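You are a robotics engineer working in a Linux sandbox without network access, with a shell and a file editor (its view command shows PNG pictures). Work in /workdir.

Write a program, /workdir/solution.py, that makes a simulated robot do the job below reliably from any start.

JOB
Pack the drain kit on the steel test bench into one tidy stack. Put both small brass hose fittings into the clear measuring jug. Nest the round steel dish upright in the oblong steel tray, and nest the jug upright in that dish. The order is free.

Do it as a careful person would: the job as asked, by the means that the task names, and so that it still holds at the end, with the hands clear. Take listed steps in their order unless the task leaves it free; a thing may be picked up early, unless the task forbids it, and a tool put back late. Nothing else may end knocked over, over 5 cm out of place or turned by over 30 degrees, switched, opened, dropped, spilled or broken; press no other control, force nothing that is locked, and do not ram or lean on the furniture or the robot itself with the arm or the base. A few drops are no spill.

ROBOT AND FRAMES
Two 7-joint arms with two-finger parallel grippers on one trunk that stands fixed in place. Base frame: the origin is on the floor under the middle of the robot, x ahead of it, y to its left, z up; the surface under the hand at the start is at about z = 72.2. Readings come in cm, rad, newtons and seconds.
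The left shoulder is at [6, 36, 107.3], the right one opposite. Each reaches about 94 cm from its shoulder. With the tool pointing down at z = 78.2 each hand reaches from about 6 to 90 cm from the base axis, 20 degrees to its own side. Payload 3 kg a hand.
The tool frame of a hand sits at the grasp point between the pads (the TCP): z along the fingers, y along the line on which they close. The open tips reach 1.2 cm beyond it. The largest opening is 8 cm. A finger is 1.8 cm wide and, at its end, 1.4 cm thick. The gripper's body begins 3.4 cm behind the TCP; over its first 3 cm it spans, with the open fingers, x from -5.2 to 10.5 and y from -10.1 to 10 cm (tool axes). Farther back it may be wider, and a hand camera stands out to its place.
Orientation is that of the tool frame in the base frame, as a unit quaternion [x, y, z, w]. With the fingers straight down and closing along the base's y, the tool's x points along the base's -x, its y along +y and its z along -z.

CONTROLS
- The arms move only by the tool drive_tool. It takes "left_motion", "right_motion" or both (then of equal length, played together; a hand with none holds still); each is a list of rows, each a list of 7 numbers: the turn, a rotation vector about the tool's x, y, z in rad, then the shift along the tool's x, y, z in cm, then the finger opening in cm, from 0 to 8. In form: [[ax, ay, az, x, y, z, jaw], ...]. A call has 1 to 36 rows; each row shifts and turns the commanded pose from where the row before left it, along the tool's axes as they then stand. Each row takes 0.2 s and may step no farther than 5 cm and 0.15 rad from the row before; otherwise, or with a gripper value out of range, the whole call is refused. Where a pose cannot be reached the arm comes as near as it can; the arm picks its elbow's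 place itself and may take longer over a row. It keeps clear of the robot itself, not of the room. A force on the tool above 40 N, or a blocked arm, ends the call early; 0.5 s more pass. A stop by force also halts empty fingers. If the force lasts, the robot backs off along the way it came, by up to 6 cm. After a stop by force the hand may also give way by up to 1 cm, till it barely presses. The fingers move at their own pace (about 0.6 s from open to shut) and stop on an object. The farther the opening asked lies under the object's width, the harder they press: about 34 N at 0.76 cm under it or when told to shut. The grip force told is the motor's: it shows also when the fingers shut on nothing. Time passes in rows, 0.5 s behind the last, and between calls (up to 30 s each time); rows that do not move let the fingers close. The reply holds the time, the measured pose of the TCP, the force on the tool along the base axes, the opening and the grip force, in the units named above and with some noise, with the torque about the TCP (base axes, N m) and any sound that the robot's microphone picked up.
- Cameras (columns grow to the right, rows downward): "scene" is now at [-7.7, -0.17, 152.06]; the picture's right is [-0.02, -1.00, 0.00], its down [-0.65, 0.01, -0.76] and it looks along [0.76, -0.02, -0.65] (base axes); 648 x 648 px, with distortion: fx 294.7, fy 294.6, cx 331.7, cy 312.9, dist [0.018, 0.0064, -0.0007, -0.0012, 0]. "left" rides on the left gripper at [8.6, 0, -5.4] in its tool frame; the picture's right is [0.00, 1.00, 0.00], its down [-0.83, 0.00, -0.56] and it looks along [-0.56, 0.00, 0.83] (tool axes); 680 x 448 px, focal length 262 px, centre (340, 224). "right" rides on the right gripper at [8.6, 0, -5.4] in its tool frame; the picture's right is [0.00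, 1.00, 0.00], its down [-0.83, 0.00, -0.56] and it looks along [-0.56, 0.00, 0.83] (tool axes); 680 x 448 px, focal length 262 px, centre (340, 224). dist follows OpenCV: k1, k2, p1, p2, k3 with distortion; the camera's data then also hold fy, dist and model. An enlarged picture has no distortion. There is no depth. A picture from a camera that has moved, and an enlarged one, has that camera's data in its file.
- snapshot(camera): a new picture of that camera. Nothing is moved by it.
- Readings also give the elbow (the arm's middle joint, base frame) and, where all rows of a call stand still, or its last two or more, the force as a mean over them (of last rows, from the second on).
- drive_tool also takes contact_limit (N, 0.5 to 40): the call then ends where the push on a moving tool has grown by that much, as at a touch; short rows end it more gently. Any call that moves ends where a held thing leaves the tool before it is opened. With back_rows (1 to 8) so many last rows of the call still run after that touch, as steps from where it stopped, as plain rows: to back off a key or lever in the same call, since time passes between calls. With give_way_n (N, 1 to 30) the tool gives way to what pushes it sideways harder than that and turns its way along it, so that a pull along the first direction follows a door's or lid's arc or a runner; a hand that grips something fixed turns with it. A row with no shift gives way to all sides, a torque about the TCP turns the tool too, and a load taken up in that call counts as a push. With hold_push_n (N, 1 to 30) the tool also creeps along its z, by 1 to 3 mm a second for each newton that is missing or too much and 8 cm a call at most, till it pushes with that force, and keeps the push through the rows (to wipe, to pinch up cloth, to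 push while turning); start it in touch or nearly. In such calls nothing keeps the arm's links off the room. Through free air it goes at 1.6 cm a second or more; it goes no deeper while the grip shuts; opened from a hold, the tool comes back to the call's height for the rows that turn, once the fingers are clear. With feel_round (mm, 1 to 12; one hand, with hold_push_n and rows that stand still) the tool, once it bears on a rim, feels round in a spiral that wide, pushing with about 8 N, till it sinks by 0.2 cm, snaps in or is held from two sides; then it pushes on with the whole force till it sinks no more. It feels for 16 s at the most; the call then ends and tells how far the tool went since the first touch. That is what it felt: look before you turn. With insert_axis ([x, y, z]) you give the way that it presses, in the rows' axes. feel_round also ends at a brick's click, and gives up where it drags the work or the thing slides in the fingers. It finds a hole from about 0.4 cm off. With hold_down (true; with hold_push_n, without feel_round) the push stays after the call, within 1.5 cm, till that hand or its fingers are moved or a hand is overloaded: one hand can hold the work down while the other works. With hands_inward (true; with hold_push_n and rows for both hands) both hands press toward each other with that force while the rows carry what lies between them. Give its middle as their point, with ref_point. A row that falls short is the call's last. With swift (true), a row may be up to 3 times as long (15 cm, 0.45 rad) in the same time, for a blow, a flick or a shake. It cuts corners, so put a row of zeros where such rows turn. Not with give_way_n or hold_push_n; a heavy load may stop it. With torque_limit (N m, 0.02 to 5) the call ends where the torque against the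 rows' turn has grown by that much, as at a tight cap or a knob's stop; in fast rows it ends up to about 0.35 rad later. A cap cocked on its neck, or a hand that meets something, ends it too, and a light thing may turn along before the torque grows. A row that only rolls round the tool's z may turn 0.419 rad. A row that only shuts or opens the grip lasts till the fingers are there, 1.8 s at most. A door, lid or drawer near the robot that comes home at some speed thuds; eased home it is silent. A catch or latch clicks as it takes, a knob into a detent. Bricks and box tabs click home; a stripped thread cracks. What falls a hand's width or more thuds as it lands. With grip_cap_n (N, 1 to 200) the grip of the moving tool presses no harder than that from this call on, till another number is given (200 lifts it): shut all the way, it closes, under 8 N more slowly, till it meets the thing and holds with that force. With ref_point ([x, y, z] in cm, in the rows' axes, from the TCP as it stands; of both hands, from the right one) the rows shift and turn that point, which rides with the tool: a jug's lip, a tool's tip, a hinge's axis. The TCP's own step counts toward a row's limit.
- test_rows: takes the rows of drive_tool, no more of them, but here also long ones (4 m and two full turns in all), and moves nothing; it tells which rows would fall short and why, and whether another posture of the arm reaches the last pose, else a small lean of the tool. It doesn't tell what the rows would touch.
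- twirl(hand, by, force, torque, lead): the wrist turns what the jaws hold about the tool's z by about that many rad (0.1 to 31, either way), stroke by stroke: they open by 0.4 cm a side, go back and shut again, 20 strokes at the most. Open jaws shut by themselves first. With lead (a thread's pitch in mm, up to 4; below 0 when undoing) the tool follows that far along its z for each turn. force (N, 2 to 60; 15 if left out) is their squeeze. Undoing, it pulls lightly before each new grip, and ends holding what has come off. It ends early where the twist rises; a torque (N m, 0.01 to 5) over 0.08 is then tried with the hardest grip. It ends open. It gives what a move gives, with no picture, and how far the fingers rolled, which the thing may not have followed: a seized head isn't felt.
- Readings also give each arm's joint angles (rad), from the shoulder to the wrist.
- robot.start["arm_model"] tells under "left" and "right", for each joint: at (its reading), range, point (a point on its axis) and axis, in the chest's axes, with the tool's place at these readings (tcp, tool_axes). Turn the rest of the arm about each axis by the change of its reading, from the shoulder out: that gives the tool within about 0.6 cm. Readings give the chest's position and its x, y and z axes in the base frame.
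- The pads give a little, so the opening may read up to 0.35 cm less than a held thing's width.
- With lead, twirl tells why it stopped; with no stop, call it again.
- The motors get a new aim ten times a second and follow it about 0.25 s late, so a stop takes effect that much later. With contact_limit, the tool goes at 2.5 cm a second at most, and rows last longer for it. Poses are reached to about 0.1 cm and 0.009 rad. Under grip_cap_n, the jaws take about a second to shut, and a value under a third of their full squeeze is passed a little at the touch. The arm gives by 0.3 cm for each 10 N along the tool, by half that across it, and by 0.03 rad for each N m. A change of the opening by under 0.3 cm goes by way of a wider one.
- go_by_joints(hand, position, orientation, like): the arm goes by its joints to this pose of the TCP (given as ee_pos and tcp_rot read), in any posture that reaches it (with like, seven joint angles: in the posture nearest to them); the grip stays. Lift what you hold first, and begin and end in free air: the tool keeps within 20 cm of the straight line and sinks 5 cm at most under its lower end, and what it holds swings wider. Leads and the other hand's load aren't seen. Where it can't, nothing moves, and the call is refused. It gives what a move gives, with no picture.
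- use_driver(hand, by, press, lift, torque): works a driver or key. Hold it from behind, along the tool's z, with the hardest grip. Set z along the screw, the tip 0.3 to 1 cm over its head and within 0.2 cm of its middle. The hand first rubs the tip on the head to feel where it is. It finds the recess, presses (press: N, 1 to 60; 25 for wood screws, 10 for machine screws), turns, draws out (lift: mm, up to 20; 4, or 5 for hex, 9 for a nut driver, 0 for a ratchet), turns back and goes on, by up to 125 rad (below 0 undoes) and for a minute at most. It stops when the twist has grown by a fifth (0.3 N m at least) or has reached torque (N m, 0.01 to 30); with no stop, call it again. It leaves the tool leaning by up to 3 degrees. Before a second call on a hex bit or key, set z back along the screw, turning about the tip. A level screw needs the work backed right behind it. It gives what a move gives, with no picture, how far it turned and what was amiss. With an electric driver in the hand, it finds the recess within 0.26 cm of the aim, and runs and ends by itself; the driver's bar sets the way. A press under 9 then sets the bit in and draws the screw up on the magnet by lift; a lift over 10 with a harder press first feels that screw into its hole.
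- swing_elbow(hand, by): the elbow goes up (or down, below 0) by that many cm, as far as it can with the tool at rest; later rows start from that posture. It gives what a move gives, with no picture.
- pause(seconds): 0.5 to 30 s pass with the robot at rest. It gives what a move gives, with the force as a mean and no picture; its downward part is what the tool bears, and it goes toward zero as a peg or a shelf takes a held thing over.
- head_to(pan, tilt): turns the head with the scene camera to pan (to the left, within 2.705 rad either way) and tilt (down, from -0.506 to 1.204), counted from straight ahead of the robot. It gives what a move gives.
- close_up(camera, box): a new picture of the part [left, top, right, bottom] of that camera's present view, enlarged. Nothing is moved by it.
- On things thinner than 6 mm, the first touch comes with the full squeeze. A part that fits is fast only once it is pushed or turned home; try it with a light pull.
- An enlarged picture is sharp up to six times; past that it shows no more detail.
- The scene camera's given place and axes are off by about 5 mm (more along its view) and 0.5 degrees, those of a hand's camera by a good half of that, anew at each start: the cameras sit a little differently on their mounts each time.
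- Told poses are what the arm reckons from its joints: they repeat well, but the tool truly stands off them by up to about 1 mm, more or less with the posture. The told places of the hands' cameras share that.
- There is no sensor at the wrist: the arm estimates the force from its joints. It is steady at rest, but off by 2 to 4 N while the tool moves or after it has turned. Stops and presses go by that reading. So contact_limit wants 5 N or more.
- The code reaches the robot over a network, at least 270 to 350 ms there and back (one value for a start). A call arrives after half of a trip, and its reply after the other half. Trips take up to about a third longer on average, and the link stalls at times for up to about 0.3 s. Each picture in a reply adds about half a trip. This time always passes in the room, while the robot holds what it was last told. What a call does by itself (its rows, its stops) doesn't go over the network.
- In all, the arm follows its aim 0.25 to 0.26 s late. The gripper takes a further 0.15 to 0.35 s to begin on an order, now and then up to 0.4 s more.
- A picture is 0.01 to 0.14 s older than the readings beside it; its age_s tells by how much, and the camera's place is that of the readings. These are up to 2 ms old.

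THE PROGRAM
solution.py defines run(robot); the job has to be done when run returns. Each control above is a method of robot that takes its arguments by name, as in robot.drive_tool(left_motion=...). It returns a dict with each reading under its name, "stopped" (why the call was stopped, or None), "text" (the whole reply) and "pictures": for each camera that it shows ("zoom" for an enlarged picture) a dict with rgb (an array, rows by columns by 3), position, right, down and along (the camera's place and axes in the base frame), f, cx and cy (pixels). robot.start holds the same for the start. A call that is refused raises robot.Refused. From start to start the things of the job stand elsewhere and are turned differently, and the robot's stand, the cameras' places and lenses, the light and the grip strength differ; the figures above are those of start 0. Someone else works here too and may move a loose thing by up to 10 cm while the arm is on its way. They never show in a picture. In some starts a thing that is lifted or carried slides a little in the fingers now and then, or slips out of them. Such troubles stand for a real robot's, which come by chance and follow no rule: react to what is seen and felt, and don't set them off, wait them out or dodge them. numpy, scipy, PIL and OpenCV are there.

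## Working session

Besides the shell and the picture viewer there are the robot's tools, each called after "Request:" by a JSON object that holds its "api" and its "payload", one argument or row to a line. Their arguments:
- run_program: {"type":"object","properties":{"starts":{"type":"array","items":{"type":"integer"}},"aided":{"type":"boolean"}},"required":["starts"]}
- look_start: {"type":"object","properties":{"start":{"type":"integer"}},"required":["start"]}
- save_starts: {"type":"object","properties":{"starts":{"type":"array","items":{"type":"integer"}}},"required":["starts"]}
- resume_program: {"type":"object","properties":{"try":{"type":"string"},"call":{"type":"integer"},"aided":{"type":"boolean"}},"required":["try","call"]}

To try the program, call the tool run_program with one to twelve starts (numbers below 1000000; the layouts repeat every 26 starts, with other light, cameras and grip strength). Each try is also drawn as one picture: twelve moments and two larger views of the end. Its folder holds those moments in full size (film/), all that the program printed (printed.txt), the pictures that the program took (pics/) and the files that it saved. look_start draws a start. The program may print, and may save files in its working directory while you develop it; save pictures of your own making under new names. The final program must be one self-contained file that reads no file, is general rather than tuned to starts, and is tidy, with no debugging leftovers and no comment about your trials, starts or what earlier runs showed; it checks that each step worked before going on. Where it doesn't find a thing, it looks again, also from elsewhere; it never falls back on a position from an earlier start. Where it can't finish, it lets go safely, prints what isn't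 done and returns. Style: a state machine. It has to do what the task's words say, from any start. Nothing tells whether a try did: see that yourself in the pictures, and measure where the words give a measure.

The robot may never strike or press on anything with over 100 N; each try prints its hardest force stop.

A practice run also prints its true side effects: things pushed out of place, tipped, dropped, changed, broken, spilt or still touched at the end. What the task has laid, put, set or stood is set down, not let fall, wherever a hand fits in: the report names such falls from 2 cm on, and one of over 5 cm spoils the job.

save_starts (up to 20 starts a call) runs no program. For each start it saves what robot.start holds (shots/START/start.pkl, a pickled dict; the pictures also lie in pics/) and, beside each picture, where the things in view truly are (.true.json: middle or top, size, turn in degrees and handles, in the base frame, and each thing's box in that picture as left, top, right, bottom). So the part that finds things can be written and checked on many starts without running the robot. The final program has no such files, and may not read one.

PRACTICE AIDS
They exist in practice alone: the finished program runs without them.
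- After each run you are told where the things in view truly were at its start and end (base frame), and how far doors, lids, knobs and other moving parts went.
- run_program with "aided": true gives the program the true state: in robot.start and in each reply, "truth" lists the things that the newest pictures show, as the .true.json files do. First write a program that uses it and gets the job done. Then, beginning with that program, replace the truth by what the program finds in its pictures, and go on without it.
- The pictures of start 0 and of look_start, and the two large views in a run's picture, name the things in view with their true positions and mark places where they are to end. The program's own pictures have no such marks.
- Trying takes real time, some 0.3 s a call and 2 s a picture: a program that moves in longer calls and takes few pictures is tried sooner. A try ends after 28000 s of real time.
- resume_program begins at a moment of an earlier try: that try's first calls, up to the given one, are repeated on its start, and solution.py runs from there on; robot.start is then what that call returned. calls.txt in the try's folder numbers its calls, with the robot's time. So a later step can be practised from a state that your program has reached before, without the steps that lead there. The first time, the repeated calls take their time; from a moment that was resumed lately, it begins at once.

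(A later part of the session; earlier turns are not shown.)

```bash
cd /workdir && cat parts/6_room.py parts/7_scene.py
```

```text
# ---------------------------------------------------------------- planning

@dataclass(eq=False)
class Thing:
    name: str
    shape: Shape
    pose: Pose = None

    @property
    def skin(self):
        return self.pose @ self.shape.skin

    @property
    def seat(self):
        return Pose(self.pose @ [0, 0, self.shape.seat], turn("z", self.pose.yaw))


@dataclass
class Plan(Grip):
    """A grip with the arm that makes it, the pose from which it goes in, and the joint angles there."""
    arm: Arm
    hover: Pose
    angles: np.ndarray


def hand_clearance(grip, points):
    """The least distance from some points to all the space that the hand takes on its way in along its z."""
    boxes = hand_boxes(grip.jaw)
    boxes[:, 0, 2] -= 25
    local = grip.tool.inverse() @ points
    local = local[(np.abs(local[:, :2]) < 13).all(axis=1) & (local[:, 2] < 4)]
    outside = np.maximum(boxes[:, None, 0] - local, local - boxes[:, None, 1])
    return length(np.maximum(outside, 0)).min(initial=2.5)


class Room:
    """The space over the bench, for a hand that has to go right up to some things and to keep away from the others."""
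    MARGIN, HEADROOM = 3, 2.0
    LOW, CELLS = np.array([-40, -160]), (220, 320)
    HAND = np.vstack([filled(box, 2.5) for box in hand_boxes(6.0)])

    def __init__(self, bench, arms, clutter, near=(), others=(), unsure=()):
        """Routes give the unsure things a wide berth: they may have been moved since they were seen."""
        self.bench = bench
        self.robot = {arm: KDTree(np.vstack([arm.column, other.column, other.parked]))
                      for arm, other in itertools.permutations(arms)}
        self.near = np.vstack([NO_POINTS, *(thing.skin for thing in near)])
        tall = clutter[:, 2] > BENCH_Z + 3.5
        solid, self.vague = np.vstack([bench @ BENCH.skin, clutter[~tall], *(thing.skin for thing in others)]), clutter[tall]
        self.firm = np.vstack([solid, bench @ BENCH.walls])
        self.tree = KDTree(self.firm)
        berths = [Pose(thing.pose.p) @ ring(radius, thing.shape.height)
                  for thing in unsure for radius in np.arange(2, thing.shape.reach + 8, 3)]
        points = np.vstack([solid, self.vague, self.near, *berths])
        tops = np.full(self.CELLS, BENCH_Z + 1)
        np.maximum.at(tops, self.cell(points), points[:, 2])
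        span = np.arange(-self.MARGIN, self.MARGIN + 1)
        self.tops = ndimage.grey_dilation(tops, footprint=np.hypot(span, span[:, None]) <= self.MARGIN)

    def cell(self, points):
        return tuple(np.clip(np.round(points[:, :2] - self.LOW).astype(int), 0, np.subtract(self.CELLS, 1)).T)

    def lift_needed(self, points):
        return max(0.0, (self.tops[self.cell(points)] + self.HEADROOM - points[:, 2]).max())

    def drawn_back(self, tool, at_least):
        """The tool drawn back along its z until no part of the hand is under or close beside anything."""
        return next((pose for pose in map(tool.backed, range(at_least, 30))
                     if self.lift_needed(pose @ self.HAND) < self.HEADROOM), tool.backed(30))

    def hover(self, tool):
        """Where the hand looks at the work before it goes in; a hand that lies low has less room behind it."""
        return self.drawn_back(tool, 14 if tool.tilt > 140 else 8)

    def crowding(self, grip, load):
        gap = hand_clearance(grip, self.firm)
        if len(load):
            gap = min(gap, self.tree.query(grip.tool @ load)[0].min() - 0.5)
        if gap < 0.35 or lowest_point(grip.tool, grip.jaw) < BENCH_Z + 0.3 or hand_clearance(grip, self.near) < 0.25:
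            return np.inf
        return 2 * (2.5 - gap) ** 2 + max(0, 2 - hand_clearance(grip, self.vague)) ** 2

    def cheapest(self, arm, grips, load=NO_POINTS, bound=np.inf):
        """The least awkward of some grips that the arm can make; load holds points in the tool frame."""
        grips = sorted((grip for grip in grips if length(grip.tool.p - arm.chain.shoulder) < 96), key=lambda grip: grip.cost)
        best = None
        for first in range(0, len(grips), 72):
            batch = [replace(grip, cost=grip.cost + self.crowding(grip, load))
                     for grip in grips[first:first + 72] if grip.cost < bound]
            batch = [grip for grip in batch if grip.cost < bound]
            if not batch:
                continue
            hovers = [self.hover(grip.tool) for grip in batch]
            down, strain_down = arm.chain.postures([grip.tool for grip in batch])
            up, strain_up = arm.chain.solve(hovers, down)
            joints = arm.chain.forward(down)[0]
            forearm_gap = self.tree.query(np.linspace(joints[:, 3], joints[:, 5], 6))[0].min(axis=0)
            robot_gap = self.robot[arm].query([hover @ self.HAND[::7] for hover in hovers])[0].min(axis=1)
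            costs = ([grip.cost for grip in batch] + np.maximum(strain_down, strain_up)
                     + (np.maximum(0, 11 - forearm_gap) / 2) ** 2 + (np.maximum(0, 17 - robot_gap) / 2.5) ** 2)
            costs[(forearm_gap < 7) | (robot_gap < 11) | (np.abs(up - down).max(axis=1) > 1.3)] = np.inf
            k = costs.argmin()
            if costs[k] < bound:
                best, bound = Plan(batch[k].tool, batch[k].jaw, costs[k], arm, hovers[k], up[k]), costs[k]
        return best

    def routes(self, arm, goal, angles, pace, load=NO_POINTS, upright=None):
        """Clear ways to a place straight above the goal, where the joints are near the given angles; the lowest first.

        load holds points, and upright a pose that has to stay level, both in the tool frame.
        """
        start, now, body = arm.pose, arm.reading("joint angles"), np.vstack([self.HAND, load])
        angles = arm.chain.solve([goal], angles[None])[0][0]
        shares = np.linspace(0, 1, 3 + int(max(length(goal.p - start.p), 20 * np.abs(angles - now).max()) / pace))
        frames = [Pose(R=R) for R in arm.chain.forward(now + np.outer(shares, angles - now))[3]]
        if upright:
            frames = [(frame @ upright).levelled() @ upright.inverse() for frame in frames]
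        routes = []
        for bulge in lattice((0, -8, 8, 18), (0, -10, 10), [0]) @ self.bench.R.T:
            poses = [Pose(start.p + share * (goal.p - start.p) + np.sin(np.pi * share) * bulge, frame.R)
                     for share, frame in zip(shares, frames)]
            poses[0], poses[-1] = start, goal
            z = ndimage.maximum_filter1d([pose.p[2] + self.lift_needed(pose @ body) for pose in poses], 3)
            z = np.minimum(np.maximum.accumulate(z), np.maximum.accumulate(z[::-1])[::-1])
            poses = [pose.shifted((level - pose.p[2]) * UP) for pose, level in zip(poses, z)]
            inward = (self.bench.inverse() @ [pose.p for pose in poses])[:, 0]
            if inward.max() < max(inward[0], inward[-1], 30) + 1:
                routes.append((z.max() + 0.5 * length(bulge) + bool(len(load)) * max(0, 5 - inward.min()), poses))
        return [poses for _, poses in sorted(routes, key=lambda entry: entry[0])]

    def route(self, arm, goal, angles, onward=(), **details):
        """The first of these ways along which the arm gets to the goal and to some onward poses."""
        for poses in self.routes(arm, goal, angles, **details):
            if arm.can_follow(poses, [goal, *onward]):
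                return poses
        raise Mishap(f"the {arm.side} arm finds no way there")

    def free_spots(self, radius):
        """Places on the bench with room around them for a thing of that radius."""
        spots = self.bench @ lattice(np.arange(max(6, radius), 35, 2.5), np.arange(-40, BENCH.half_width - 10, 2.5), [0])
        taken = KDTree(np.vstack([self.firm, self.vague])[:, :2])
        return spots[taken.query(spots[:, :2])[0] > radius + 2.5]


# ---------------------------------------------------------------- keeping track of the things

def on_bench(pose):
    return pose.tilt < 5 and pose.height < 1.0


def apart(one, other):
    return length((one.p - other.p)[:2])


class Scene:
    """What is known of the bench and the things on it, and the looking that keeps it up to date."""
    FITTING_WIDTH = 2.4

    def __init__(self, link, arms):
        self.link, self.arms = link, arms
        self.bench, self.clutter = None, NO_POINTS
        self.tray, self.dish, self.jug = Thing("tray", TRAY), Thing("dish", DISH), Thing("jug", JUG)
        self.vessels = [self.jug, self.dish, self.tray]
        self.loose_fittings = []
        self.doubtful = []             # lesser patches of brass, which may be fittings as well
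        self.lookalikes = []           # places where a close look showed no fitting
        self.jug_weight = np.zeros(3)  # where the weight of the filled jug bears, in its own frame

    def room(self, near=(), without=(), unsure=()):
        others = [thing for thing in self.vessels + self.loose_fittings if thing.pose and thing not in (*near, *without)]
        return Room(self.bench, self.arms, self.clutter, near, others, unsure)

    def view(self, picture, camera):
        """A picture with the robot's own arms masked out."""
        solids = [[arm.pose @ corners(box) for box in finger_boxes(arm.gap)] if arm.side == camera else arm.solids()
                  for arm in self.arms]
        return View(picture).without(*solids[0], *solids[1])

    def snapshot(self, camera):
        return self.view(self.link.call("snapshot", camera=camera)["pictures"][camera], camera)

    def close_up(self, arm, thing, margin=2.5):
        box = arm.box_around(np.vstack([thing.skin + offset for offset in ring(margin, 0, 6)]))
        if box is None:
            return self.snapshot(arm.side)
        return self.view(self.link.call("close_up", camera=arm.side, box=box)["pictures"]["zoom"], arm.side)

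    def uncovered(self, view, thing):
        """The view without what may hide a vessel: the motor, and for the tray also the dish."""
        covers = [self.dish.skin] if thing is self.tray and self.dish.pose else []
        return view.without(*BENCH.motor_at(self.bench), *covers)

    def find_bench(self, views):
        guess = search(BENCH, views, Chart(standing((0, 0)), (-20, -140), (160, 160), 1.0), 1, 1.0)[0]
        return self.settle_bench(guess, views)

    def settle_bench(self, guess, views):
        """Refines the bench's pose; tells whether the pictures bear it out."""
        matches = {slide: fit(BENCH, guess @ Pose([0, slide, 0]), views, (2, 3, 0.1, 0.1, 0.1, 2), (2.5, 1.5, 1, 0.7))
                   for slide in (-8, -4, 0, 4, 8)}
        best = matches[max(matches, key=lambda slide: matches[slide].share - 0.005 * abs(slide))]
        self.bench = standing(best.pose.p, best.pose.yaw)
        return best.share > BENCH.good_share

    def in_dish(self, pose):
        return bool(self.dish.pose and apart(pose, self.dish.pose) < DISH.radius - 2)

    def resting(self, place, yaw=0.0):
        """The pose of a fitting that stands at that place: on the bench, or in the dish."""
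        return standing(place, yaw, self.dish.seat.height if self.in_dish(Pose(place)) else 0.0)

    def expected(self, thing):
        """Where a vessel is likely to be: where it was, or settled into the vessel under it."""
        if thing.pose is None:
            return []
        if thing is self.jug and self.in_dish(thing.pose):
            within = self.dish.pose.inverse() @ thing.pose
            return [self.dish.pose @ Pose([*within.p[:2], DISH.seat], turn("z", within.yaw))]
        if thing is self.dish and self.tray.pose and apart(thing.pose, self.tray.pose) < 5:
            slipped = [self.tray.pose @ Pose([1.8 * side, 0, 1.35], turn("y", -14 * side)) for side in (1, -1)]
            return [thing.pose, self.tray.seat, *slipped]
        return [thing.pose]

    def match(self, thing, view, guesses):
        """The best fit from any of these guesses; what nearly stands on the bench is taken to stand there."""
        best = max((fit(thing.shape, guess, [view], LOOSE if thing is self.dish else ON_BENCH if on_bench(guess) else SEATED, reaches)
                    for guess in guesses for reaches in (WIDE, NARROW)), key=lambda match: match.score)
        if on_bench(best.pose):
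            best = fit(thing.shape, standing(best.pose.p, best.pose.yaw), [view], ON_BENCH, NARROW)
            best.pose = standing(best.pose.p, best.pose.yaw)
        return best

    def search_near(self, thing, view, distance):
        heights = {0.0} if on_bench(thing.pose) else {0.0, min(thing.pose.height, 4.0)}
        half = np.full(2, distance + thing.shape.reach)
        return [pose for height in heights
                for pose in search(thing.shape, [view], Chart(standing(thing.pose.p, 0, height), -half, half, 0.3), 3, 0.4)]

    def confirm(self, arm, thing, afresh=False):
        """Looks closely where a vessel should be; tells whether it is there, and takes over its pose if so."""
        view = self.uncovered(self.close_up(arm, thing), thing)
        match = self.match(thing, view, self.expected(thing) + (self.search_near(thing, view, 3) if afresh else []))
        faint = thing is self.jug and self.in_dish(match.pose) and not on_bench(match.pose)
        found = match.share > thing.shape.good_share * (0.65 if faint else 1) and match.seen > 0.2
        if found:
            thing.pose = match.pose
        return found

    def pick_out(self, thing, candidates):
        """Has the arms look closely at their likeliest candidates for a vessel until one holds up."""
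        known = thing.pose
        for arm, match in sorted(candidates, key=lambda candidate: -candidate[1].score)[:3]:
            thing.pose = match.pose
            if self.confirm(arm, thing, afresh=True):
                return
        thing.pose = known
        raise Mishap(f"the {thing.name} is not to be seen")

    def look(self, arm, thing):
        if thing in self.loose_fittings:
            self.look_at_fitting(arm, thing)
        elif not self.confirm(arm, thing):
            view = self.uncovered(self.snapshot(arm.side), thing)
            self.pick_out(thing, [(arm, self.match(thing, view, [guess])) for guess in self.search_near(thing, view, 14)])

    def look_in_hand(self, arm, thing, hold):
        """Finds how a vessel hangs in the fingers; it may have turned or slid down since it was held so."""
        thing.pose = arm.pose @ hold.inverse()
        view = self.close_up(arm, thing)
        best = max((fit(thing.shape, arm.pose @ thing.shape.sagging(hold, share).inverse(), [view], IN_HAND, reaches, hold.p)
                    for share in (0, 1) for reaches in (WIDE[1:], NARROW)), key=lambda match: match.share)
        if best.share < 0.65 * thing.shape.good_share:
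            raise Mishap(f"the {thing.name} does not hang in the hand as it should")
        risen = (best.pose @ hold.p - arm.pose.p) @ UP
        thing.pose = best.pose.shifted(-max(0, risen - 0.2) * UP)

    def perch_for(self, arm, hold):
        """The tool pose that sets the held dish level on the middle of the tray, both measured in one picture."""
        self.dish.pose = arm.pose @ hold.inverse()
        view, reaches = self.snapshot(arm.side), (0.6, 0.4, 0.3, 0.2)
        dish = fit(DISH, self.dish.pose, [view], IN_HAND, reaches, hold.p)
        self.dish.pose = dish.pose
        tray = fit(TRAY, self.tray.pose, [view.without(self.dish.skin)], LEVEL, reaches)
        if min(dish.share, tray.share) < 0.25:
            raise Mishap("the dish and the tray do not show well enough together")
        return Pose(tray.pose.p + TRAY.seat * UP, dish.pose.levelled().R) @ dish.pose.inverse() @ arm.pose

    def brass(self, view, chart):
        """The place and the width of each patch of brass outside the jug that might be a fitting."""
        inside = JUG.foot_radius + 2 * self.jug.pose.height
        return [(Thing("fitting", UNION, self.resting(place)), width) for place, width in brass_spots(view, chart, self.bench)
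                if width > 1.4 and apart(Pose(place), self.jug.pose) > inside]

    def letdowns(self, spot):
        return sum(apart(spot.pose, place) < 3 for place in self.lookalikes)

    def look_at_fitting(self, arm, fitting):
        """Takes the nearest brass that has a fitting's outline or, as when it lies on its side, at least its width."""
        others = [other for other in self.loose_fittings if other is not fitting]
        spots = self.brass(self.snapshot(arm.side), Chart(Pose(fitting.pose.p), (-15, -15), (15, 15), 0.12))
        for spot, width in sorted(spots, key=lambda entry: apart(entry[0].pose, fitting.pose))[:3]:
            if any(apart(spot.pose, other.pose) < 2.5 for other in others):
                continue
            view, chart = self.close_up(arm, spot), Chart(spot.pose, (-3.5, -3.5), (3.5, 3.5), 0.08)
            match, shape = max(((fit(shape, guess, [view], reaches=(0.3, 0.2, 0.12)), shape) for shape in (UNION, NIPPLE)
                                for guess in search(shape, [view], chart, 2, 0.15)), key=lambda entry: entry[0].score)
            if match.score > shape.good_share and apart(match.pose, spot.pose) < 1.8:
                fitting.shape, fitting.pose = shape, self.resting(match.pose.p, match.pose.yaw)
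                return
            if width > self.FITTING_WIDTH:
                fitting.pose = self.resting(spot.pose.p, fitting.pose.yaw)
                return
        self.lookalikes.append(fitting.pose)
        raise Mishap("no fitting shows there from close by")

    def look_into_jug(self, arm):
        """Tells how many fittings show on the jug's floor, and notes where their weight lies."""
        chart = Chart(Pose(self.jug.pose.p), (-6, -6), (6, 6), 0.1)
        brass = brass_cells(self.snapshot(arm.side), chart, self.bench, 2.0)[0] & (length(chart.points - self.jug.pose.p) < 6)
        brass = ndimage.binary_fill_holes(ndimage.binary_opening(brass, iterations=2))
        count = int(np.digitize(brass.sum() * chart.cell ** 2, (3, 12.5)))
        if count:
            self.jug_weight = JUG.weight_with(self.jug.pose.inverse() @ chart.points[brass].mean(axis=0))
        return count

    def survey(self, overview):
        """Finds everything anew with both hands' cameras; overview is a picture from the head."""
        views = {arm: self.snapshot(arm.side) for arm in self.arms}
        if not self.settle_bench(self.bench, list(views.values())):
            self.bench = None
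            raise Mishap("the bench is not where it seemed to be")
        chart = Chart(self.bench, (-8, -84), (65, 84), 0.4)
        for thing in (self.dish, self.tray, self.jug):
            clear = {arm: self.uncovered(view, thing) for arm, view in views.items()}
            guesses = self.expected(thing) + search(thing.shape, clear.values(), chart, 4)
            self.pick_out(thing, [max(((arm, self.match(thing, view, [guess])) for arm, view in clear.items()),
                                      key=lambda candidate: candidate[1].score) for guess in guesses])
        chart = Chart(self.bench, (-2, -BENCH.half_width), (BENCH.depth, BENCH.half_width), 0.15)
        self.loose_fittings, self.doubtful = [], []
        for spot, width in sorted((entry for view in views.values() for entry in self.brass(view, chart)), key=lambda entry: -entry[1]):
            if all(apart(spot.pose, other.pose) > 3 for other in self.loose_fittings + self.doubtful):
                (self.loose_fittings if width > self.FITTING_WIDTH and not self.letdowns(spot) else self.doubtful).append(spot)
        self.doubtful.sort(key=self.letdowns)
        clutter = find_clutter([view.without(*BENCH.motor_at(self.bench)) for view in (*views.values(), overview)], self.bench)
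        known = np.vstack([self.bench @ BENCH.skin, *(thing.skin for thing in self.vessels + self.loose_fittings)])
        self.clutter = clutter[KDTree(known).query(clutter)[0] > 2]
```

```bash
cd /workdir && cat parts/8_job.py; cat debug.py; cat dev.py; cat edit.py; cat build.sh
```

```text
# ---------------------------------------------------------------- the job

class Job:
    """A state machine: each state does one step, checks it, and returns the state that comes next."""
    LOOKOUTS = ((4, 45, -3), (12, 56, 10), (2, 30, -18))
    MOST_MISHAPS, MOST_STEPS = 12, 160
    EASY = 8.0

    def __init__(self, robot):
        self.link = Link(robot)
        self.arms = [Arm(self.link, side) for side in ("left", "right")]
        self.scene = Scene(self.link, self.arms)
        self.overview = None           # a picture of the bench from the head
        self.thing = None              # what is being moved
        self.receiver = None           # what it goes into; None sets it aside on the bench
        self.keep_from = None          # the place from which a thing that is set aside has to keep away
        self.plan = None               # the grip that is under way, to take the thing or to let it go
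        self.hold = None               # the tool's pose in the thing's frame, while it is held
        self.failed = []               # tool poses that came to nothing
        self.fumbles = 0               # mishaps since the thing was taken
        self.packed = 0                # fittings in the jug
        self.counted = False           # whether the jug was looked into since the last survey
        self.surveys = self.mishaps = self.stackings = 0

    def run(self):
        state, history = self.first_look, []
        for _ in range(self.MOST_STEPS):
            history.append(state)
            try:
                if history[-6:] == 6 * [state]:
                    raise Mishap("it does not settle")
                state = state()
            except Mishap as mishap:
                print(f"{state.__name__}: {mishap}")
                self.mishaps += 1
                state = self.recover
            if state is None or self.mishaps > self.MOST_MISHAPS:
                break
        self.wind_up()

    # ---- what is left to do

    @property
    def arm(self):
        return self.plan.arm

    @property
    def has_fitting(self):
        return isinstance(self.thing.shape, Fitting)

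    def nested(self, thing, receiver, off_centre):
        """Whether a vessel sits level in another; after several tries, a lean that it can keep will do."""
        lean, sunk = (6.5, 1.0) if self.stackings < 6 else (17, 1.8)
        return bool(thing.pose and receiver.pose and thing.pose.tilt < lean and apart(thing.pose, receiver.pose) < off_centre
                    and abs(thing.pose.height - receiver.seat.height) < sunk)

    @property
    def dish_done(self):
        return self.nested(self.scene.dish, self.scene.tray, 2.5)

    @property
    def jug_done(self):
        return self.nested(self.scene.jug, self.scene.dish, 2.0)

    # ---- planning

    def shunned(self, tool):
        return sum(4 * np.exp(-(length(tool.p - old.p) / 3) ** 2 - (length(tool.rotvec_to(old)) / 0.5) ** 2)
                   for old in self.failed if apart(tool, old) < 6)

    def balanced(self, placed):
        """The dish rocks on the tray's long walls: the jug goes where its weight bears between them. Also gives a cost."""
        along = self.scene.tray.pose.R[:, 1]
        overhang = placed.R @ self.scene.jug_weight @ along
        return placed.shifted(-np.clip(overhang, -0.7, 0.7) * along), min(2.0, (overhang / 0.7) ** 2)

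    def plan_release(self, arm, thing, receiver, hold, staying=False):
        """The best way to let go of a thing that is held so; staying prefers the way that it is turned now."""
        scene = self.scene
        holds = [grip.tool for grip in thing.shape.grips[2:7]] if receiver is scene.jug else [hold]
        under = [other for other in scene.vessels if receiver and other is not thing and apart(other.pose, receiver.pose) < 5]
        room = scene.room(near=under, without=[thing])
        places = [(receiver.seat, 0)] if receiver else self.spare_places(room, thing)
        grips = []
        for (place, cost), yaw, held in itertools.product(places, range(-180, 180, 15 if receiver else 45), holds):
            placed = Pose(place.p) @ spun(heading(arm.pose.R[:, 1]) - heading(held.R[:, 1]) + yaw)
            if receiver is scene.jug:
                cost = ((180 - held.tilt) / 15) ** 2
            elif receiver is scene.tray:
                cost = 2 * (placed.R @ held.p @ place.R[:, 0] / DISH.radius) ** 2
            elif receiver is scene.dish:
                placed, cost = self.balanced(placed)
            turning = staying * min(1.5, 3 * length(arm.pose.rotvec_to(placed @ held)))
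            grips.append(Grip(placed @ held, thing.shape.let_go, cost + turning + self.shunned(placed @ held)))
        return room.cheapest(arm, grips, NO_POINTS if receiver is scene.jug else hold.inverse() @ thing.shape.skin)

    def replan_release(self, staying=False):
        plan = self.plan_release(self.arm, self.thing, self.receiver, self.hold, staying)
        if plan is None:
            raise Mishap(f"the {self.thing.name} cannot be put there as it is held")
        self.plan = plan

    def spare_places(self, room, thing):
        """Free places on the bench, the cheaper the nearer they are to the thing and to both shoulders."""
        places = []
        for spot in room.free_spots(min(thing.shape.reach, DISH.radius)):
            stretch = max(length(spot - arm.chain.shoulder) for arm in self.arms)
            cost = (apart(Pose(spot), thing.pose) / 20 + max(0, stretch - 78) / 3
                    + max(0, 30 - apart(Pose(spot), self.keep_from)) / 2)
            places.append((Pose(spot), cost))
        return sorted(places, key=lambda place: place[1])[:30]

    def plan_pick(self, thing, receiver, arms, without=(), staying=False):
        """The best grip on a thing with which the same arm can go on to put it into the receiver."""
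        room, shape, best = self.scene.room(near=[thing], without=without), thing.shape, None
        for arm in arms:
            grips, release = [], None
            for grip in shape.grips:
                if receiver and not (release and isinstance(shape, Fitting)):
                    release = self.plan_release(arm, thing, receiver, shape.sagging(grip.tool))
                    if release is None and isinstance(shape, Fitting):
                        break
                    if release is None:
                        continue
                for side, cost in shape.sides:
                    tool = thing.pose @ spun(side) @ grip.tool
                    turning = staying * min(2.0, (length(arm.pose.rotvec_to(tool)) / 0.8) ** 2)
                    onward = release.cost if receiver else 0
                    grips.append(Grip(tool, grip.jaw, grip.cost + cost + onward + turning + self.shunned(tool)))
            best = room.cheapest(arm, grips, bound=best.cost if best else np.inf) or best
        return best

    def take_on(self, thing, receiver, plan, keep_from=None):
        self.thing, self.receiver, self.plan = thing, receiver, plan
        self.keep_from, self.fumbles = keep_from or thing.pose, 0
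        print(f"the {plan.arm.side} hand takes the {thing.name} to the {receiver.name if receiver else 'side'}")
        return self.approach

    def work_out(self, things, receiver):
        """Takes on the easiest of some things, or first clears the way, or first hands it over to the other arm."""
        plans = [(self.plan_pick(thing, receiver, self.arms), thing) for thing in things]
        plan, thing = min(plans, key=lambda entry: entry[0].cost if entry[0] else np.inf)
        if plan is None or plan.cost > self.EASY:
            for blocker in (self.scene.jug, self.scene.dish):
                if blocker is not thing and on_bench(blocker.pose) and apart(blocker.pose, thing.pose) < 27:
                    freed = self.plan_pick(thing, None, self.arms, without=[blocker])
                    aside = freed and (plan is None or freed.cost + 4 < plan.cost) and self.plan_pick(blocker, None, self.arms)
                    if aside:
                        return self.take_on(blocker, None, aside, keep_from=thing.pose)
        if plan:
            return self.take_on(thing, receiver, plan)
        hold = thing.shape.sagging(thing.shape.grips[0].tool)
        in_reach = receiver and any(self.plan_release(arm, thing, receiver, hold) for arm in self.arms)
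        thing = thing if in_reach or not receiver or not on_bench(receiver.pose) else receiver
        plan = self.plan_pick(thing, None, self.arms)
        if plan is None:
            raise Mishap(f"no hand can get at the {thing.name}")
        return self.take_on(thing, None, plan)

    # ---- moves that several states share

    def travel(self, arm, goal, angles, onward=()):
        """With an empty hand, over everything."""
        far = apart(arm.pose, goal) > 6
        room = self.scene.room(unsure=[thing for thing in self.scene.vessels if thing.pose and far])
        arm.move(*room.route(arm, goal, angles, onward, pace=3.0))
        if length(arm.pose.p - goal.p) > 0.5:
            arm.move(goal, **Arm.GENTLY)

    def park(self, arm):
        if length(arm.pose.p - arm.home.p) < 2:
            return
        if self.scene.bench and arm.pose.height < 33:
            self.travel(arm, arm.home, arm.home_angles)
        else:
            arm.swing(arm.home)

    def go_over(self, plan):
        for arm in self.arms:
            if arm is not plan.arm:
                self.park(arm)
        plan.arm.jaw = plan.jaw
        self.travel(plan.arm, plan.hover, plan.angles, [plan.tool])

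    def check_hold(self):
        """Makes sure that the thing is still held, and finds how it hangs."""
        low, high = self.thing.shape.held_gap
        if not low < self.arm.gap < high:
            raise Mishap(f"the {self.thing.name} is not in the fingers")
        if self.has_fitting:
            self.thing.pose = self.arm.pose @ self.hold.inverse()
        else:
            self.scene.look_in_hand(self.arm, self.thing, self.hold)
            self.hold = self.thing.pose.inverse() @ self.arm.pose
        if self.receiver is self.scene.dish:
            self.scene.look_into_jug(self.arm)

    def let_go(self):
        arm = self.arm
        arm.set_jaw(min(8.0, max(self.thing.shape.let_go, arm.gap + 0.8)))
        self.hold = None
        arm.move(self.scene.room().hover(arm.pose), step=1.5)

    # ---- states

    def first_look(self):
        views = {camera: self.scene.view(picture, camera) for camera, picture in self.link.readings["pictures"].items()}
        self.overview = views["scene"]
        return self.survey if self.scene.find_bench(list(views.values())) else self.seek_bench

    def seek_bench(self):
        for arm in self.arms:
            self.park(arm)
        views = [self.scene.snapshot(arm.side) for arm in self.arms]
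        for pan in (-0.5, 0.5, 0.0):
            self.link.call("head_to", pan=pan, tilt=0.75)
            views.append(self.scene.snapshot("scene"))
        self.overview = views[-1]
        self.scene.find_bench(views)
        return self.survey

    def survey(self):
        """Both hands look over the bench, each time from other places."""
        if self.scene.bench is None:
            return self.seek_bench
        inward, *along = self.LOOKOUTS[self.surveys % len(self.LOOKOUTS)]
        self.surveys += 1
        for arm in self.arms:
            self.park(arm)
        for arm, y in zip(self.arms, along):
            arm.swing(self.scene.bench @ Pose([inward, y, 38], pointing(0)))
        self.scene.survey(self.overview)
        self.counted = False
        return self.choose

    def choose(self):
        scene, self.plan = self.scene, None
        if self.packed < 2 and scene.loose_fittings:
            return self.work_out(scene.loose_fittings, scene.jug)
        if self.packed < 2 and not self.counted:
            return self.count
        if self.packed < 2 and self.mishaps < self.MOST_MISHAPS / 2:
            if not scene.doubtful:
                raise Mishap("a fitting is not to be seen")
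            scene.loose_fittings.append(scene.doubtful.pop(0))
            return self.choose
        if not self.dish_done and apart(scene.jug.pose, scene.dish.pose) < DISH.radius:
            return self.work_out([scene.jug], None)
        if not self.dish_done:
            return self.work_out([scene.dish], scene.tray)
        if not self.jug_done:
            return self.work_out([scene.jug], scene.dish)
        return None

    def count(self):
        """A fitting that is missing may have slipped into the jug."""
        self.counted = True
        plans = [self.plan_release(arm, Thing("fitting", UNION), self.scene.jug, None) for arm in self.arms]
        for plan in sorted(filter(None, plans), key=lambda plan: plan.cost)[:1]:
            self.go_over(plan)
            self.scene.look(plan.arm, self.scene.jug)
            self.packed = max(self.packed, self.scene.look_into_jug(plan.arm))
        return self.choose

    def approach(self):
        """Goes over the thing, looks at it from close by, and plans the grip anew."""
        arm = self.arm
        self.go_over(self.plan)
        self.scene.look(arm, self.thing)
        if self.receiver is self.scene.tray and self.dish_done:
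            return self.choose
        plan = self.plan_pick(self.thing, self.receiver, [arm], staying=True)
        if plan is None or plan.cost > max(self.EASY, self.plan.cost + 4):
            return self.choose
        self.plan = plan
        settled = length(plan.hover.p - arm.pose.p) < 5 and length(arm.pose.rotvec_to(plan.hover)) < 0.7
        return self.grasp if settled else self.approach

    def grasp(self):
        arm, low, high = self.arm, *self.thing.shape.held_gap
        arm.jaw = self.plan.jaw
        arm.move(self.plan.hover, **Arm.GENTLY)
        try:
            arm.move(self.plan.tool, **Arm.GENTLY)
        except Mishap:
            if not self.has_fitting or length(arm.pose.p - self.plan.tool.p) > 0.8:
                raise
        arm.set_jaw(0)
        if not low < arm.gap < high:
            raise Mishap(f"the fingers did not close on the {self.thing.name}")
        self.hold = self.thing.pose.inverse() @ arm.pose
        return self.lift

    def lift(self):
        arm = self.arm
        clear = self.scene.room(without=[self.thing]).drawn_back(arm.pose, 4) if self.has_fitting else arm.pose.shifted(4 * UP)
        arm.move(clear, step=1.0)
        self.check_hold()
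        self.replan_release()
        return self.carry

    def carry(self):
        """Takes the thing to just above where it goes, looks there, and comes back to this until both agree."""
        arm, thing, receiver, scene = self.arm, self.thing, self.receiver, self.scene
        room = scene.room(without=[thing], unsure=[receiver] if receiver else [])
        arm.move(*room.route(arm, self.plan.tool, self.plan.angles, pace=1.8, load=self.hold.inverse() @ thing.shape.skin,
                             upright=None if self.has_fitting else self.hold.inverse()), step=2.0)
        self.check_hold()
        if receiver:
            scene.look(arm, receiver)
        self.replan_release(staying=True)
        if apart(arm.pose, self.plan.tool) > 1.0 or length(arm.pose.rotvec_to(self.plan.tool)) > 0.06:
            return self.carry
        return self.drop_in if receiver is scene.jug else self.perch if receiver is scene.tray else self.set_down

    def drop_in(self):
        """No hand fits into the jug: the fingers go as deep into it as they can."""
        arm, scene = self.arm, self.scene
        arm.move(Pose([*self.plan.tool.p[:2], arm.pose.p[2]], self.plan.tool.R), self.plan.tool, **Arm.GENTLY)
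        self.check_hold()
        scene.loose_fittings.remove(self.thing)
        self.let_go()
        if not scene.look_into_jug(arm):
            raise Mishap("the fitting does not show in the jug")
        self.packed += 1
        return self.choose

    def perch(self):
        """The dish rests on the tray's long walls with little to spare, so it is centred just above them."""
        arm, scene = self.arm, self.scene
        goal = self.plan.tool
        for _ in range(4):
            arm.move(goal.shifted(2.0 * UP), **Arm.GENTLY)
            goal = scene.perch_for(arm, self.hold)
            self.hold = scene.dish.pose.inverse() @ arm.pose
            if apart(arm.pose, goal) < 0.2 and length(arm.pose.rotvec_to(goal)) < 0.025:
                break
        else:
            raise Mishap("the dish does not come to rest over the tray")
        arm.move(goal.shifted(0.5 * UP), **Arm.GENTLY)
        arm.move(goal.shifted(0.05 * UP), **Arm.GENTLY)
        return self.release

    def set_down(self):
        self.arm.move(self.plan.tool.shifted(1.1 * UP), **Arm.GENTLY)
        self.arm.touch_down(2.2, 1.8)
        return self.release

    def release(self):
        arm, scene = self.arm, self.scene
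        self.thing.pose = arm.pose @ self.hold.inverse()
        self.let_go()
        self.stackings += bool(self.receiver)
        if self.receiver is scene.dish:
            scene.look(arm, scene.dish)
        scene.look(arm, self.thing)
        return self.survey if self.fumbles and not self.receiver else self.choose

    def recover(self):
        """With the thing still held, tries once more and then sets it aside; else frees the hand and looks everything over."""
        if self.plan is None:
            return self.survey
        arm, (low, high) = self.arm, self.thing.shape.held_gap
        self.failed.append(self.plan.tool)
        self.fumbles += 1
        if self.hold and low < arm.gap < high:
            if self.fumbles == 2 and self.receiver:
                self.receiver, self.keep_from = None, self.receiver.pose
            if self.fumbles < 4:
                self.replan_release()
                return self.carry
            self.put_down_here()
        if self.hold:
            self.thing.pose = (arm.pose @ self.hold.inverse()).levelled()
        plan, self.plan, self.hold = self.plan, None, None
        arm.set_jaw(max(plan.jaw, arm.gap))
        arm.move(self.scene.room().drawn_back(arm.pose, 0), step=1.5)
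        return self.survey

    def put_down_here(self):
        """Lowers the held thing until it bears on something."""
        with contextlib.suppress(Mishap):
            self.arm.move(self.arm.pose.shifted((1 - self.arm.pose.height) * UP), step=0.5, contact_limit=8)

    def wind_up(self):
        """Lets go safely, takes the hands away and tells what is not done."""
        try:
            if self.hold:
                self.put_down_here()
                self.let_go()
            for arm in self.arms:
                self.park(arm)
        except Mishap as mishap:
            print(f"wind_up: {mishap}")
        left = [what for what, done in (("both fittings into the jug", self.packed == 2), ("the dish into the tray", self.dish_done),
                                        ("the jug into the dish", self.jug_done)) if not done]
        print("Not done: " + "; ".join(left) if left else "The drain kit is packed.")


def run(robot):
    Job(robot).run()


# ======== debug only
import time as _time, pickle as _pickle
import builtins as _b
def print(*a):
    s=' '.join(map(str,a))
    with open('dbg.txt','a') as f: f.write(s+'\n')
    if not s.startswith(('#','   ','the ')): _b.print(s[:110])
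np.set_printoptions(precision=2,suppress=True,linewidth=200)
_T={}; _H=set(); _F=[]; _N=[0]; _LOG=[]
def _fmt(p): return f"{p.p} y{p.yaw:.0f} t{p.tilt:.1f}"
def _true(name):
    t=_T.get({'tray':'drip tray','dish':'steel parts dish','jug':'jug'}.get(name,name))
    if not t: return None
    if name=='tray': return np.array(t['top'])-[0,0,0.4],t['yaw'],0
    if name=='dish': return np.array(t['centre'])-[0,0,2.1],t['yaw'],t['tilt']
    return np.array(t['top'])-[0,0,0.4],t['yaw'],_T.get('measuring jug',{}).get('tilt')
def _err(thing,pose=None):
    pose=pose or thing.pose
    if thing.name=='fitting':
        c=[_T[k] for k in _T if k.startswith('brass')]
        if not c: return ''
        t=min(c,key=lambda t:length(np.array(t['centre'])[:2]-pose.p[:2]))
        return f"{t['name'][11:]} err {pose.p[:2]-t['centre'][:2]} dyaw {(pose.yaw-t['yaw'])%60-30:.0f} tilt {t['tilt']}"
    t=_true(thing.name)
    if t is None: return ''
    p=pose@[0,0,2.1]-[0,0,2.1] if thing.name=='dish' else pose.p
    return f"err {p-t[0]} truetilt {t[2]}"+(f" dyaw {wrap(pose.yaw-t[1]):.1f}" if thing.name!='dish' else '')
_call=Link.call
def _c(self,control,**a):
    _N[0]+=1
    r=_call(self,control,**a)
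    for t in r.get('truth') or []:
        o=_T.get(t['name'])
        if o and 'centre' in t and length(np.subtract(o['centre'],t['centre']))>1.0 and t['name'] not in _H: print(f"   #{_N[0]} MOVED {t['name']} {o['centre']} -> {t['centre']} tilt {t.get('tilt')}")
        _T[t['name']]=t
    for k,v in r.items():
        if 'short' in k or 'out of reach' in k: print(f"   #{_N[0]} {control}: {k} {str(v)[:130]}")
    if r.get('pictures'):
        _LOG.append((_N[0],control,a,{k:v for k,v in self.readings.items() if k not in('pictures','text','arm_model')},{k:{kk:vv for kk,vv in p.items() if kk!='rgb'} for k,p in r['pictures'].items()}))
        _pickle.dump(_LOG,open('log.pkl','wb')); _pickle.dump(_F,open('fits.pkl','wb'))
    return r
Link.call=_c
def _wrap(cls,name,after):
    f=getattr(cls,name)
    def g(self,*a,**k):
        r=f(self,*a,**k); after(self,r,*a,**k); return r
    g.__name__=name; setattr(cls,name,g)
_fit=fit; _last=[]
def fit(*a,**k):
    m=_fit(*a,**k); _F.append((_N[0],type(a[0]).__name__,a[1].p,a[1].R,a[3:],k,m.pose.p,m.pose.R,m.share,m.seen)); _last.append((a[0],m)); del _last[:-40]; return m
def _best(shape,n): 
    m=max([m for s,m in _last[-n:] if s is shape or (isinstance(s,Fitting) and isinstance(shape,Fitting))],key=lambda m:m.score); return f"sh {m.share:.2f} seen {m.seen:.2f}"
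_wrap(Scene,'confirm',lambda s,r,arm,th,afresh=False: print(f"   #{_N[0]} confirm {th.name} {r} {_best(th.shape,1 if on_bench(th.pose) else 2 if th.shape is JUG else 8)} {_fmt(th.pose)} {_err(th)}"))
_wrap(Scene,'look_in_hand',lambda s,r,arm,th,hold: print(f"   #{_N[0]} in hand {th.name} {_best(th.shape,4)} {_fmt(th.pose)} {_err(th)} gap {arm.gap}"))
_wrap(Scene,'look_at_fitting',lambda s,r,arm,th: print(f"   #{_N[0]} fitting {'U' if th.shape is UNION else 'N'} {_best(th.shape,4)} {th.pose.p[:2]} {_err(th)}"))
_wrap(Scene,'settle_bench',lambda s,r,g,v: print(f"   #{_N[0]} bench {_best(BENCH,5)} {_fmt(s.bench)}"))
def _into(s,r,arm):
    o=''
    if _true('jug') and 'brass hose union' in _T and 'brass hose nipple' in _T: o='true '+str([((np.array(_T['brass hose '+k]['centre'])-_true('jug')[0])@turn('z',s.jug.pose.yaw))[:2] for k in('union','nipple')])
    print(f"   #{_N[0]} in jug {r} area {_A[0]:.1f} mid {(s.jug_weight[:2]-[.2,0])/.55} {o}")
_wrap(Scene,'look_into_jug',_into)
_A=[0]; _dg=np.digitize
def _d(x,b,*a,**k): _A[0]=x; return _dg(x,b,*a,**k)
np.digitize=_d
_wrap(Scene,'survey',lambda s,r,o: print(f"   fittings {[(f.pose.p[:2],_err(f)) for f in s.loose_fittings]} doubtful {len(s.doubtful)} clutter {len(s.clutter)}"))
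def _perch(s,r,arm,hold):
    d,t=_last[-2][1],_last[-1][1]; rel=t.pose.inverse()@(d.pose@[0,0,2.1]); o=''
    if _true('tray') and _true('dish'):
        tt,dd=_true('tray'),_true('dish'); o=f"true {(dd[0]+[0,0,2.1]-tt[0])@turn('z',t.pose.yaw)} tilt {dd[2]}"
    print(f"   #{_N[0]} perch sh {d.share:.2f}/{t.share:.2f} seen {t.seen:.2f} rel {rel} tilt {d.pose.tilt:.1f} {o} cam {(t.pose.inverse()@(arm.pose@[8.6,0,-5.4]))} trayh {t.pose.height:.2f}")
_wrap(Scene,'perch_for',_perch)
_td=Arm.touch_down
def _t(self,*a):
    F=[]; d=self.drive
    def dd(rows,**k): d(rows,**k); F.append(round(float(self.reading('mean force')[2]),1))
    self.drive=dd
    try: r=_td(self,*a)
    finally: del self.drive
    print(f"   touch {r} {F}"); return r
Arm.touch_down=_t
def _state(name):
    f=getattr(Job,name)
    def g(self):
        t=_time.process_time(); p=self.plan; o=''
        if p and name in('approach','grasp','carry','drop_in','perch','set_down'):
            o=f"{p.arm.side} cost {p.cost:.1f} {p.tool.p} lean {180-p.tool.tilt:.0f} yaw {heading(-p.tool.R[:,0]):.0f} jaw {p.jaw:.1f} j5 {p.angles[4]:.1f}"
        elif p: o=f"gap {p.arm.gap} F {p.arm.reading('contact_force')} at {p.arm.pose.p}"
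        if name=='lift': _H.clear(); _H.update({'fitting':['brass hose union','brass hose nipple'],'jug':['brass hose union','brass hose nipple','measuring jug'],'dish':['steel parts dish'],'tray':['steel drip tray']}[self.thing.name])
        if name in('choose','recover'): _H.clear()
        if name=='wind_up': _pickle.dump(_F,open('fits.pkl','wb'))
        print(f"#{_N[0]} t{self.link.readings['t']:.0f} {name} {o}")
        return f(self)
    g.__name__=name; setattr(Job,name,g)
for _n in 'first_look seek_bench survey choose count approach grasp lift carry drop_in perch set_down release recover wind_up'.split():
    if hasattr(Job,_n): _state(_n)
import glob,json,pickle,sys,time
src=''.join(open(f).read() for f in sorted(glob.glob('/workdir/parts/[0-9]*.py')))
exec(compile(src,'sol','exec'),globals())
from mont import mont
def load(i):
    s=pickle.load(open(f'/workdir/shots/{i}/start.pkl','rb')); th={}
    for c in ['scene','left','right']:
        for t in json.load(open(f'/workdir/shots/{i}/pics/000_{c}.true.json'))['things']: th.setdefault(t['name'],t)
    return s,th
def pic(f):
    if f.endswith('.pkl'): return pickle.load(open(f,'rb'))['pic']
    p=json.load(open(f[:-4]+'.json')); p['rgb']=cv2.imread(f)[:,:,::-1].copy(); return p
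def over(view,items,s=2,flip=True,gain=1.3):
    im=cv2.resize(np.clip(view.rgb*gain*(0.6+0.4*view.usable[...,None]),0,255).astype(np.uint8),None,fx=s,fy=s,interpolation=cv2.INTER_CUBIC)
    cols=[(255,0,0),(0,255,0),(0,128,255),(255,255,0),(255,0,255),(0,255,255)]
    for i,(sh,po) in enumerate(items):
        P=po@sh.edges(po.inverse()@view.eye)[:,:3] if isinstance(sh,Shape) else po@sh
        for u,v in view.project(P):
            if abs(u)<5000 and abs(v)<5000: cv2.circle(im,(int(round((u+.5)*s-.5)),int(round((v+.5)*s-.5))),1,cols[i%6],-1)
    return im[::-1,::-1].copy() if flip else im
def save(im,f='v/a.png'): cv2.imwrite(f,im[:,:,::-1])
def true_poses(th):
    o={}
    t=th.get('drip tray'); 
    if t: o['tray']=standing(t['top'],t['yaw'])
    t=th.get('steel parts dish')
    if t: o['dish']=standing(t['centre'],t['yaw'],t['centre'][2]-74.3)
    t=th.get('jug')
    if t: o['jug']=standing(t['top'],t['yaw'],t['top'][2]-72.6)
    return o
np.set_printoptions(precision=2,suppress=True,linewidth=200)
SS=[(65,-58.8),(70,-58.8),(70,-38.8),(40,-58.8),(70,-53.8),(60,-38.8),(60,-58.8),(65,-53.8),(60,-58.8),(65,-48.8),(65,-48.8),(65,-53.8),(65,-48.8),(65,-53.8),(70,-53.8),(70,-58.8),(80.5,11.5),(60,-53.8),(65,-58.8),(65,-58.8),(70,-58.8),(60,-48.8),(70,-53.8),(50,-48.8),(70,-53.8),(65,-48.8)]
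def true_bench(i):
    i%=26; return standing(SS[i],45 if i==16 else 0)@Pose([-14.1,24.8,0])
class FakeLink:
    def __init__(s,r): s.readings=r
def masked(p,r,cam):
    arms=[Arm(FakeLink(r),h) for h in('left','right')]
    sol=[]
    for a in arms: sol+= [a.pose@corners(b) for b in finger_boxes(a.gap)] if a.side==cam else a.solids()
    return View(p).without(*sol)
def survey(i):
    d=pickle.load(open(glob.glob(f'/workdir/runs/0[12][019]_start{i}/survey.pkl')[0],'rb')); s,th=load(i)
    V={k:masked(x['pic'],{**s,**x['r'],'pictures':s['pictures']},k) for k,x in d.items()}
    for c in('left','right','scene'): V['0'+c]=masked(s['pictures'][c],s,c)
    return V,th
def runlog(run):
    return {e[0]:e for e in pickle.load(open(f'/workdir/runs/{run}/log.pkl','rb'))}
def logged(run,n,L=None):
    """view, arm, truth of picture call n"""
    L=L or runlog(run); _,control,a,r,pics=L[n]; k=list(pics)[0]
    F=sorted([f for f in glob.glob(f'/workdir/runs/{run}/pics/*.png') if not f.split('/')[-1].startswith('000')],key=lambda f:int(f.split('/')[-1].split('_')[0]))
    f=F[sorted(L).index(n)]
    p=dict(pics[k]); p['rgb']=cv2.imread(f)[:,:,::-1].copy()
    s,_=load(0); rr={**s,**r}; arms={h:Arm(FakeLink(rr),h) for h in('left','right')}
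    cam=a['camera']; sol=[]
    for x in arms.values(): sol+= [x.pose@corners(b) for b in finger_boxes(x.gap)] if x.side==cam else x.solids()
    return View(p).without(*sol),arms.get(cam),{t['name']:t for t in r.get('truth',[])}
def sub(f,a,b):
    f='/workdir/parts/'+f if not f.endswith('debug.py') else f
    s=open(f).read(); assert s.count(a)==1,(f,a,s.count(a)); open(f,'w').write(s.replace(a,b))
def between(f,a,b,new):
    """replace from the start of a up to (not including) b"""
    f='/workdir/parts/'+f if not f.endswith('debug.py') else f
    s=open(f).read(); assert s.count(a)==1,(f,a,s.count(a)); i=s.index(a); j=s.index(b,i+1) if b else len(s)
    open(f,'w').write(s[:i]+new+s[j:])
#!/bin/bash
cd /workdir; cat parts/[0-9]*.py > solution.py
[ "$1" = final ] || cat debug.py >> solution.py
python -m py_compile solution.py && wc -l solution.py
```

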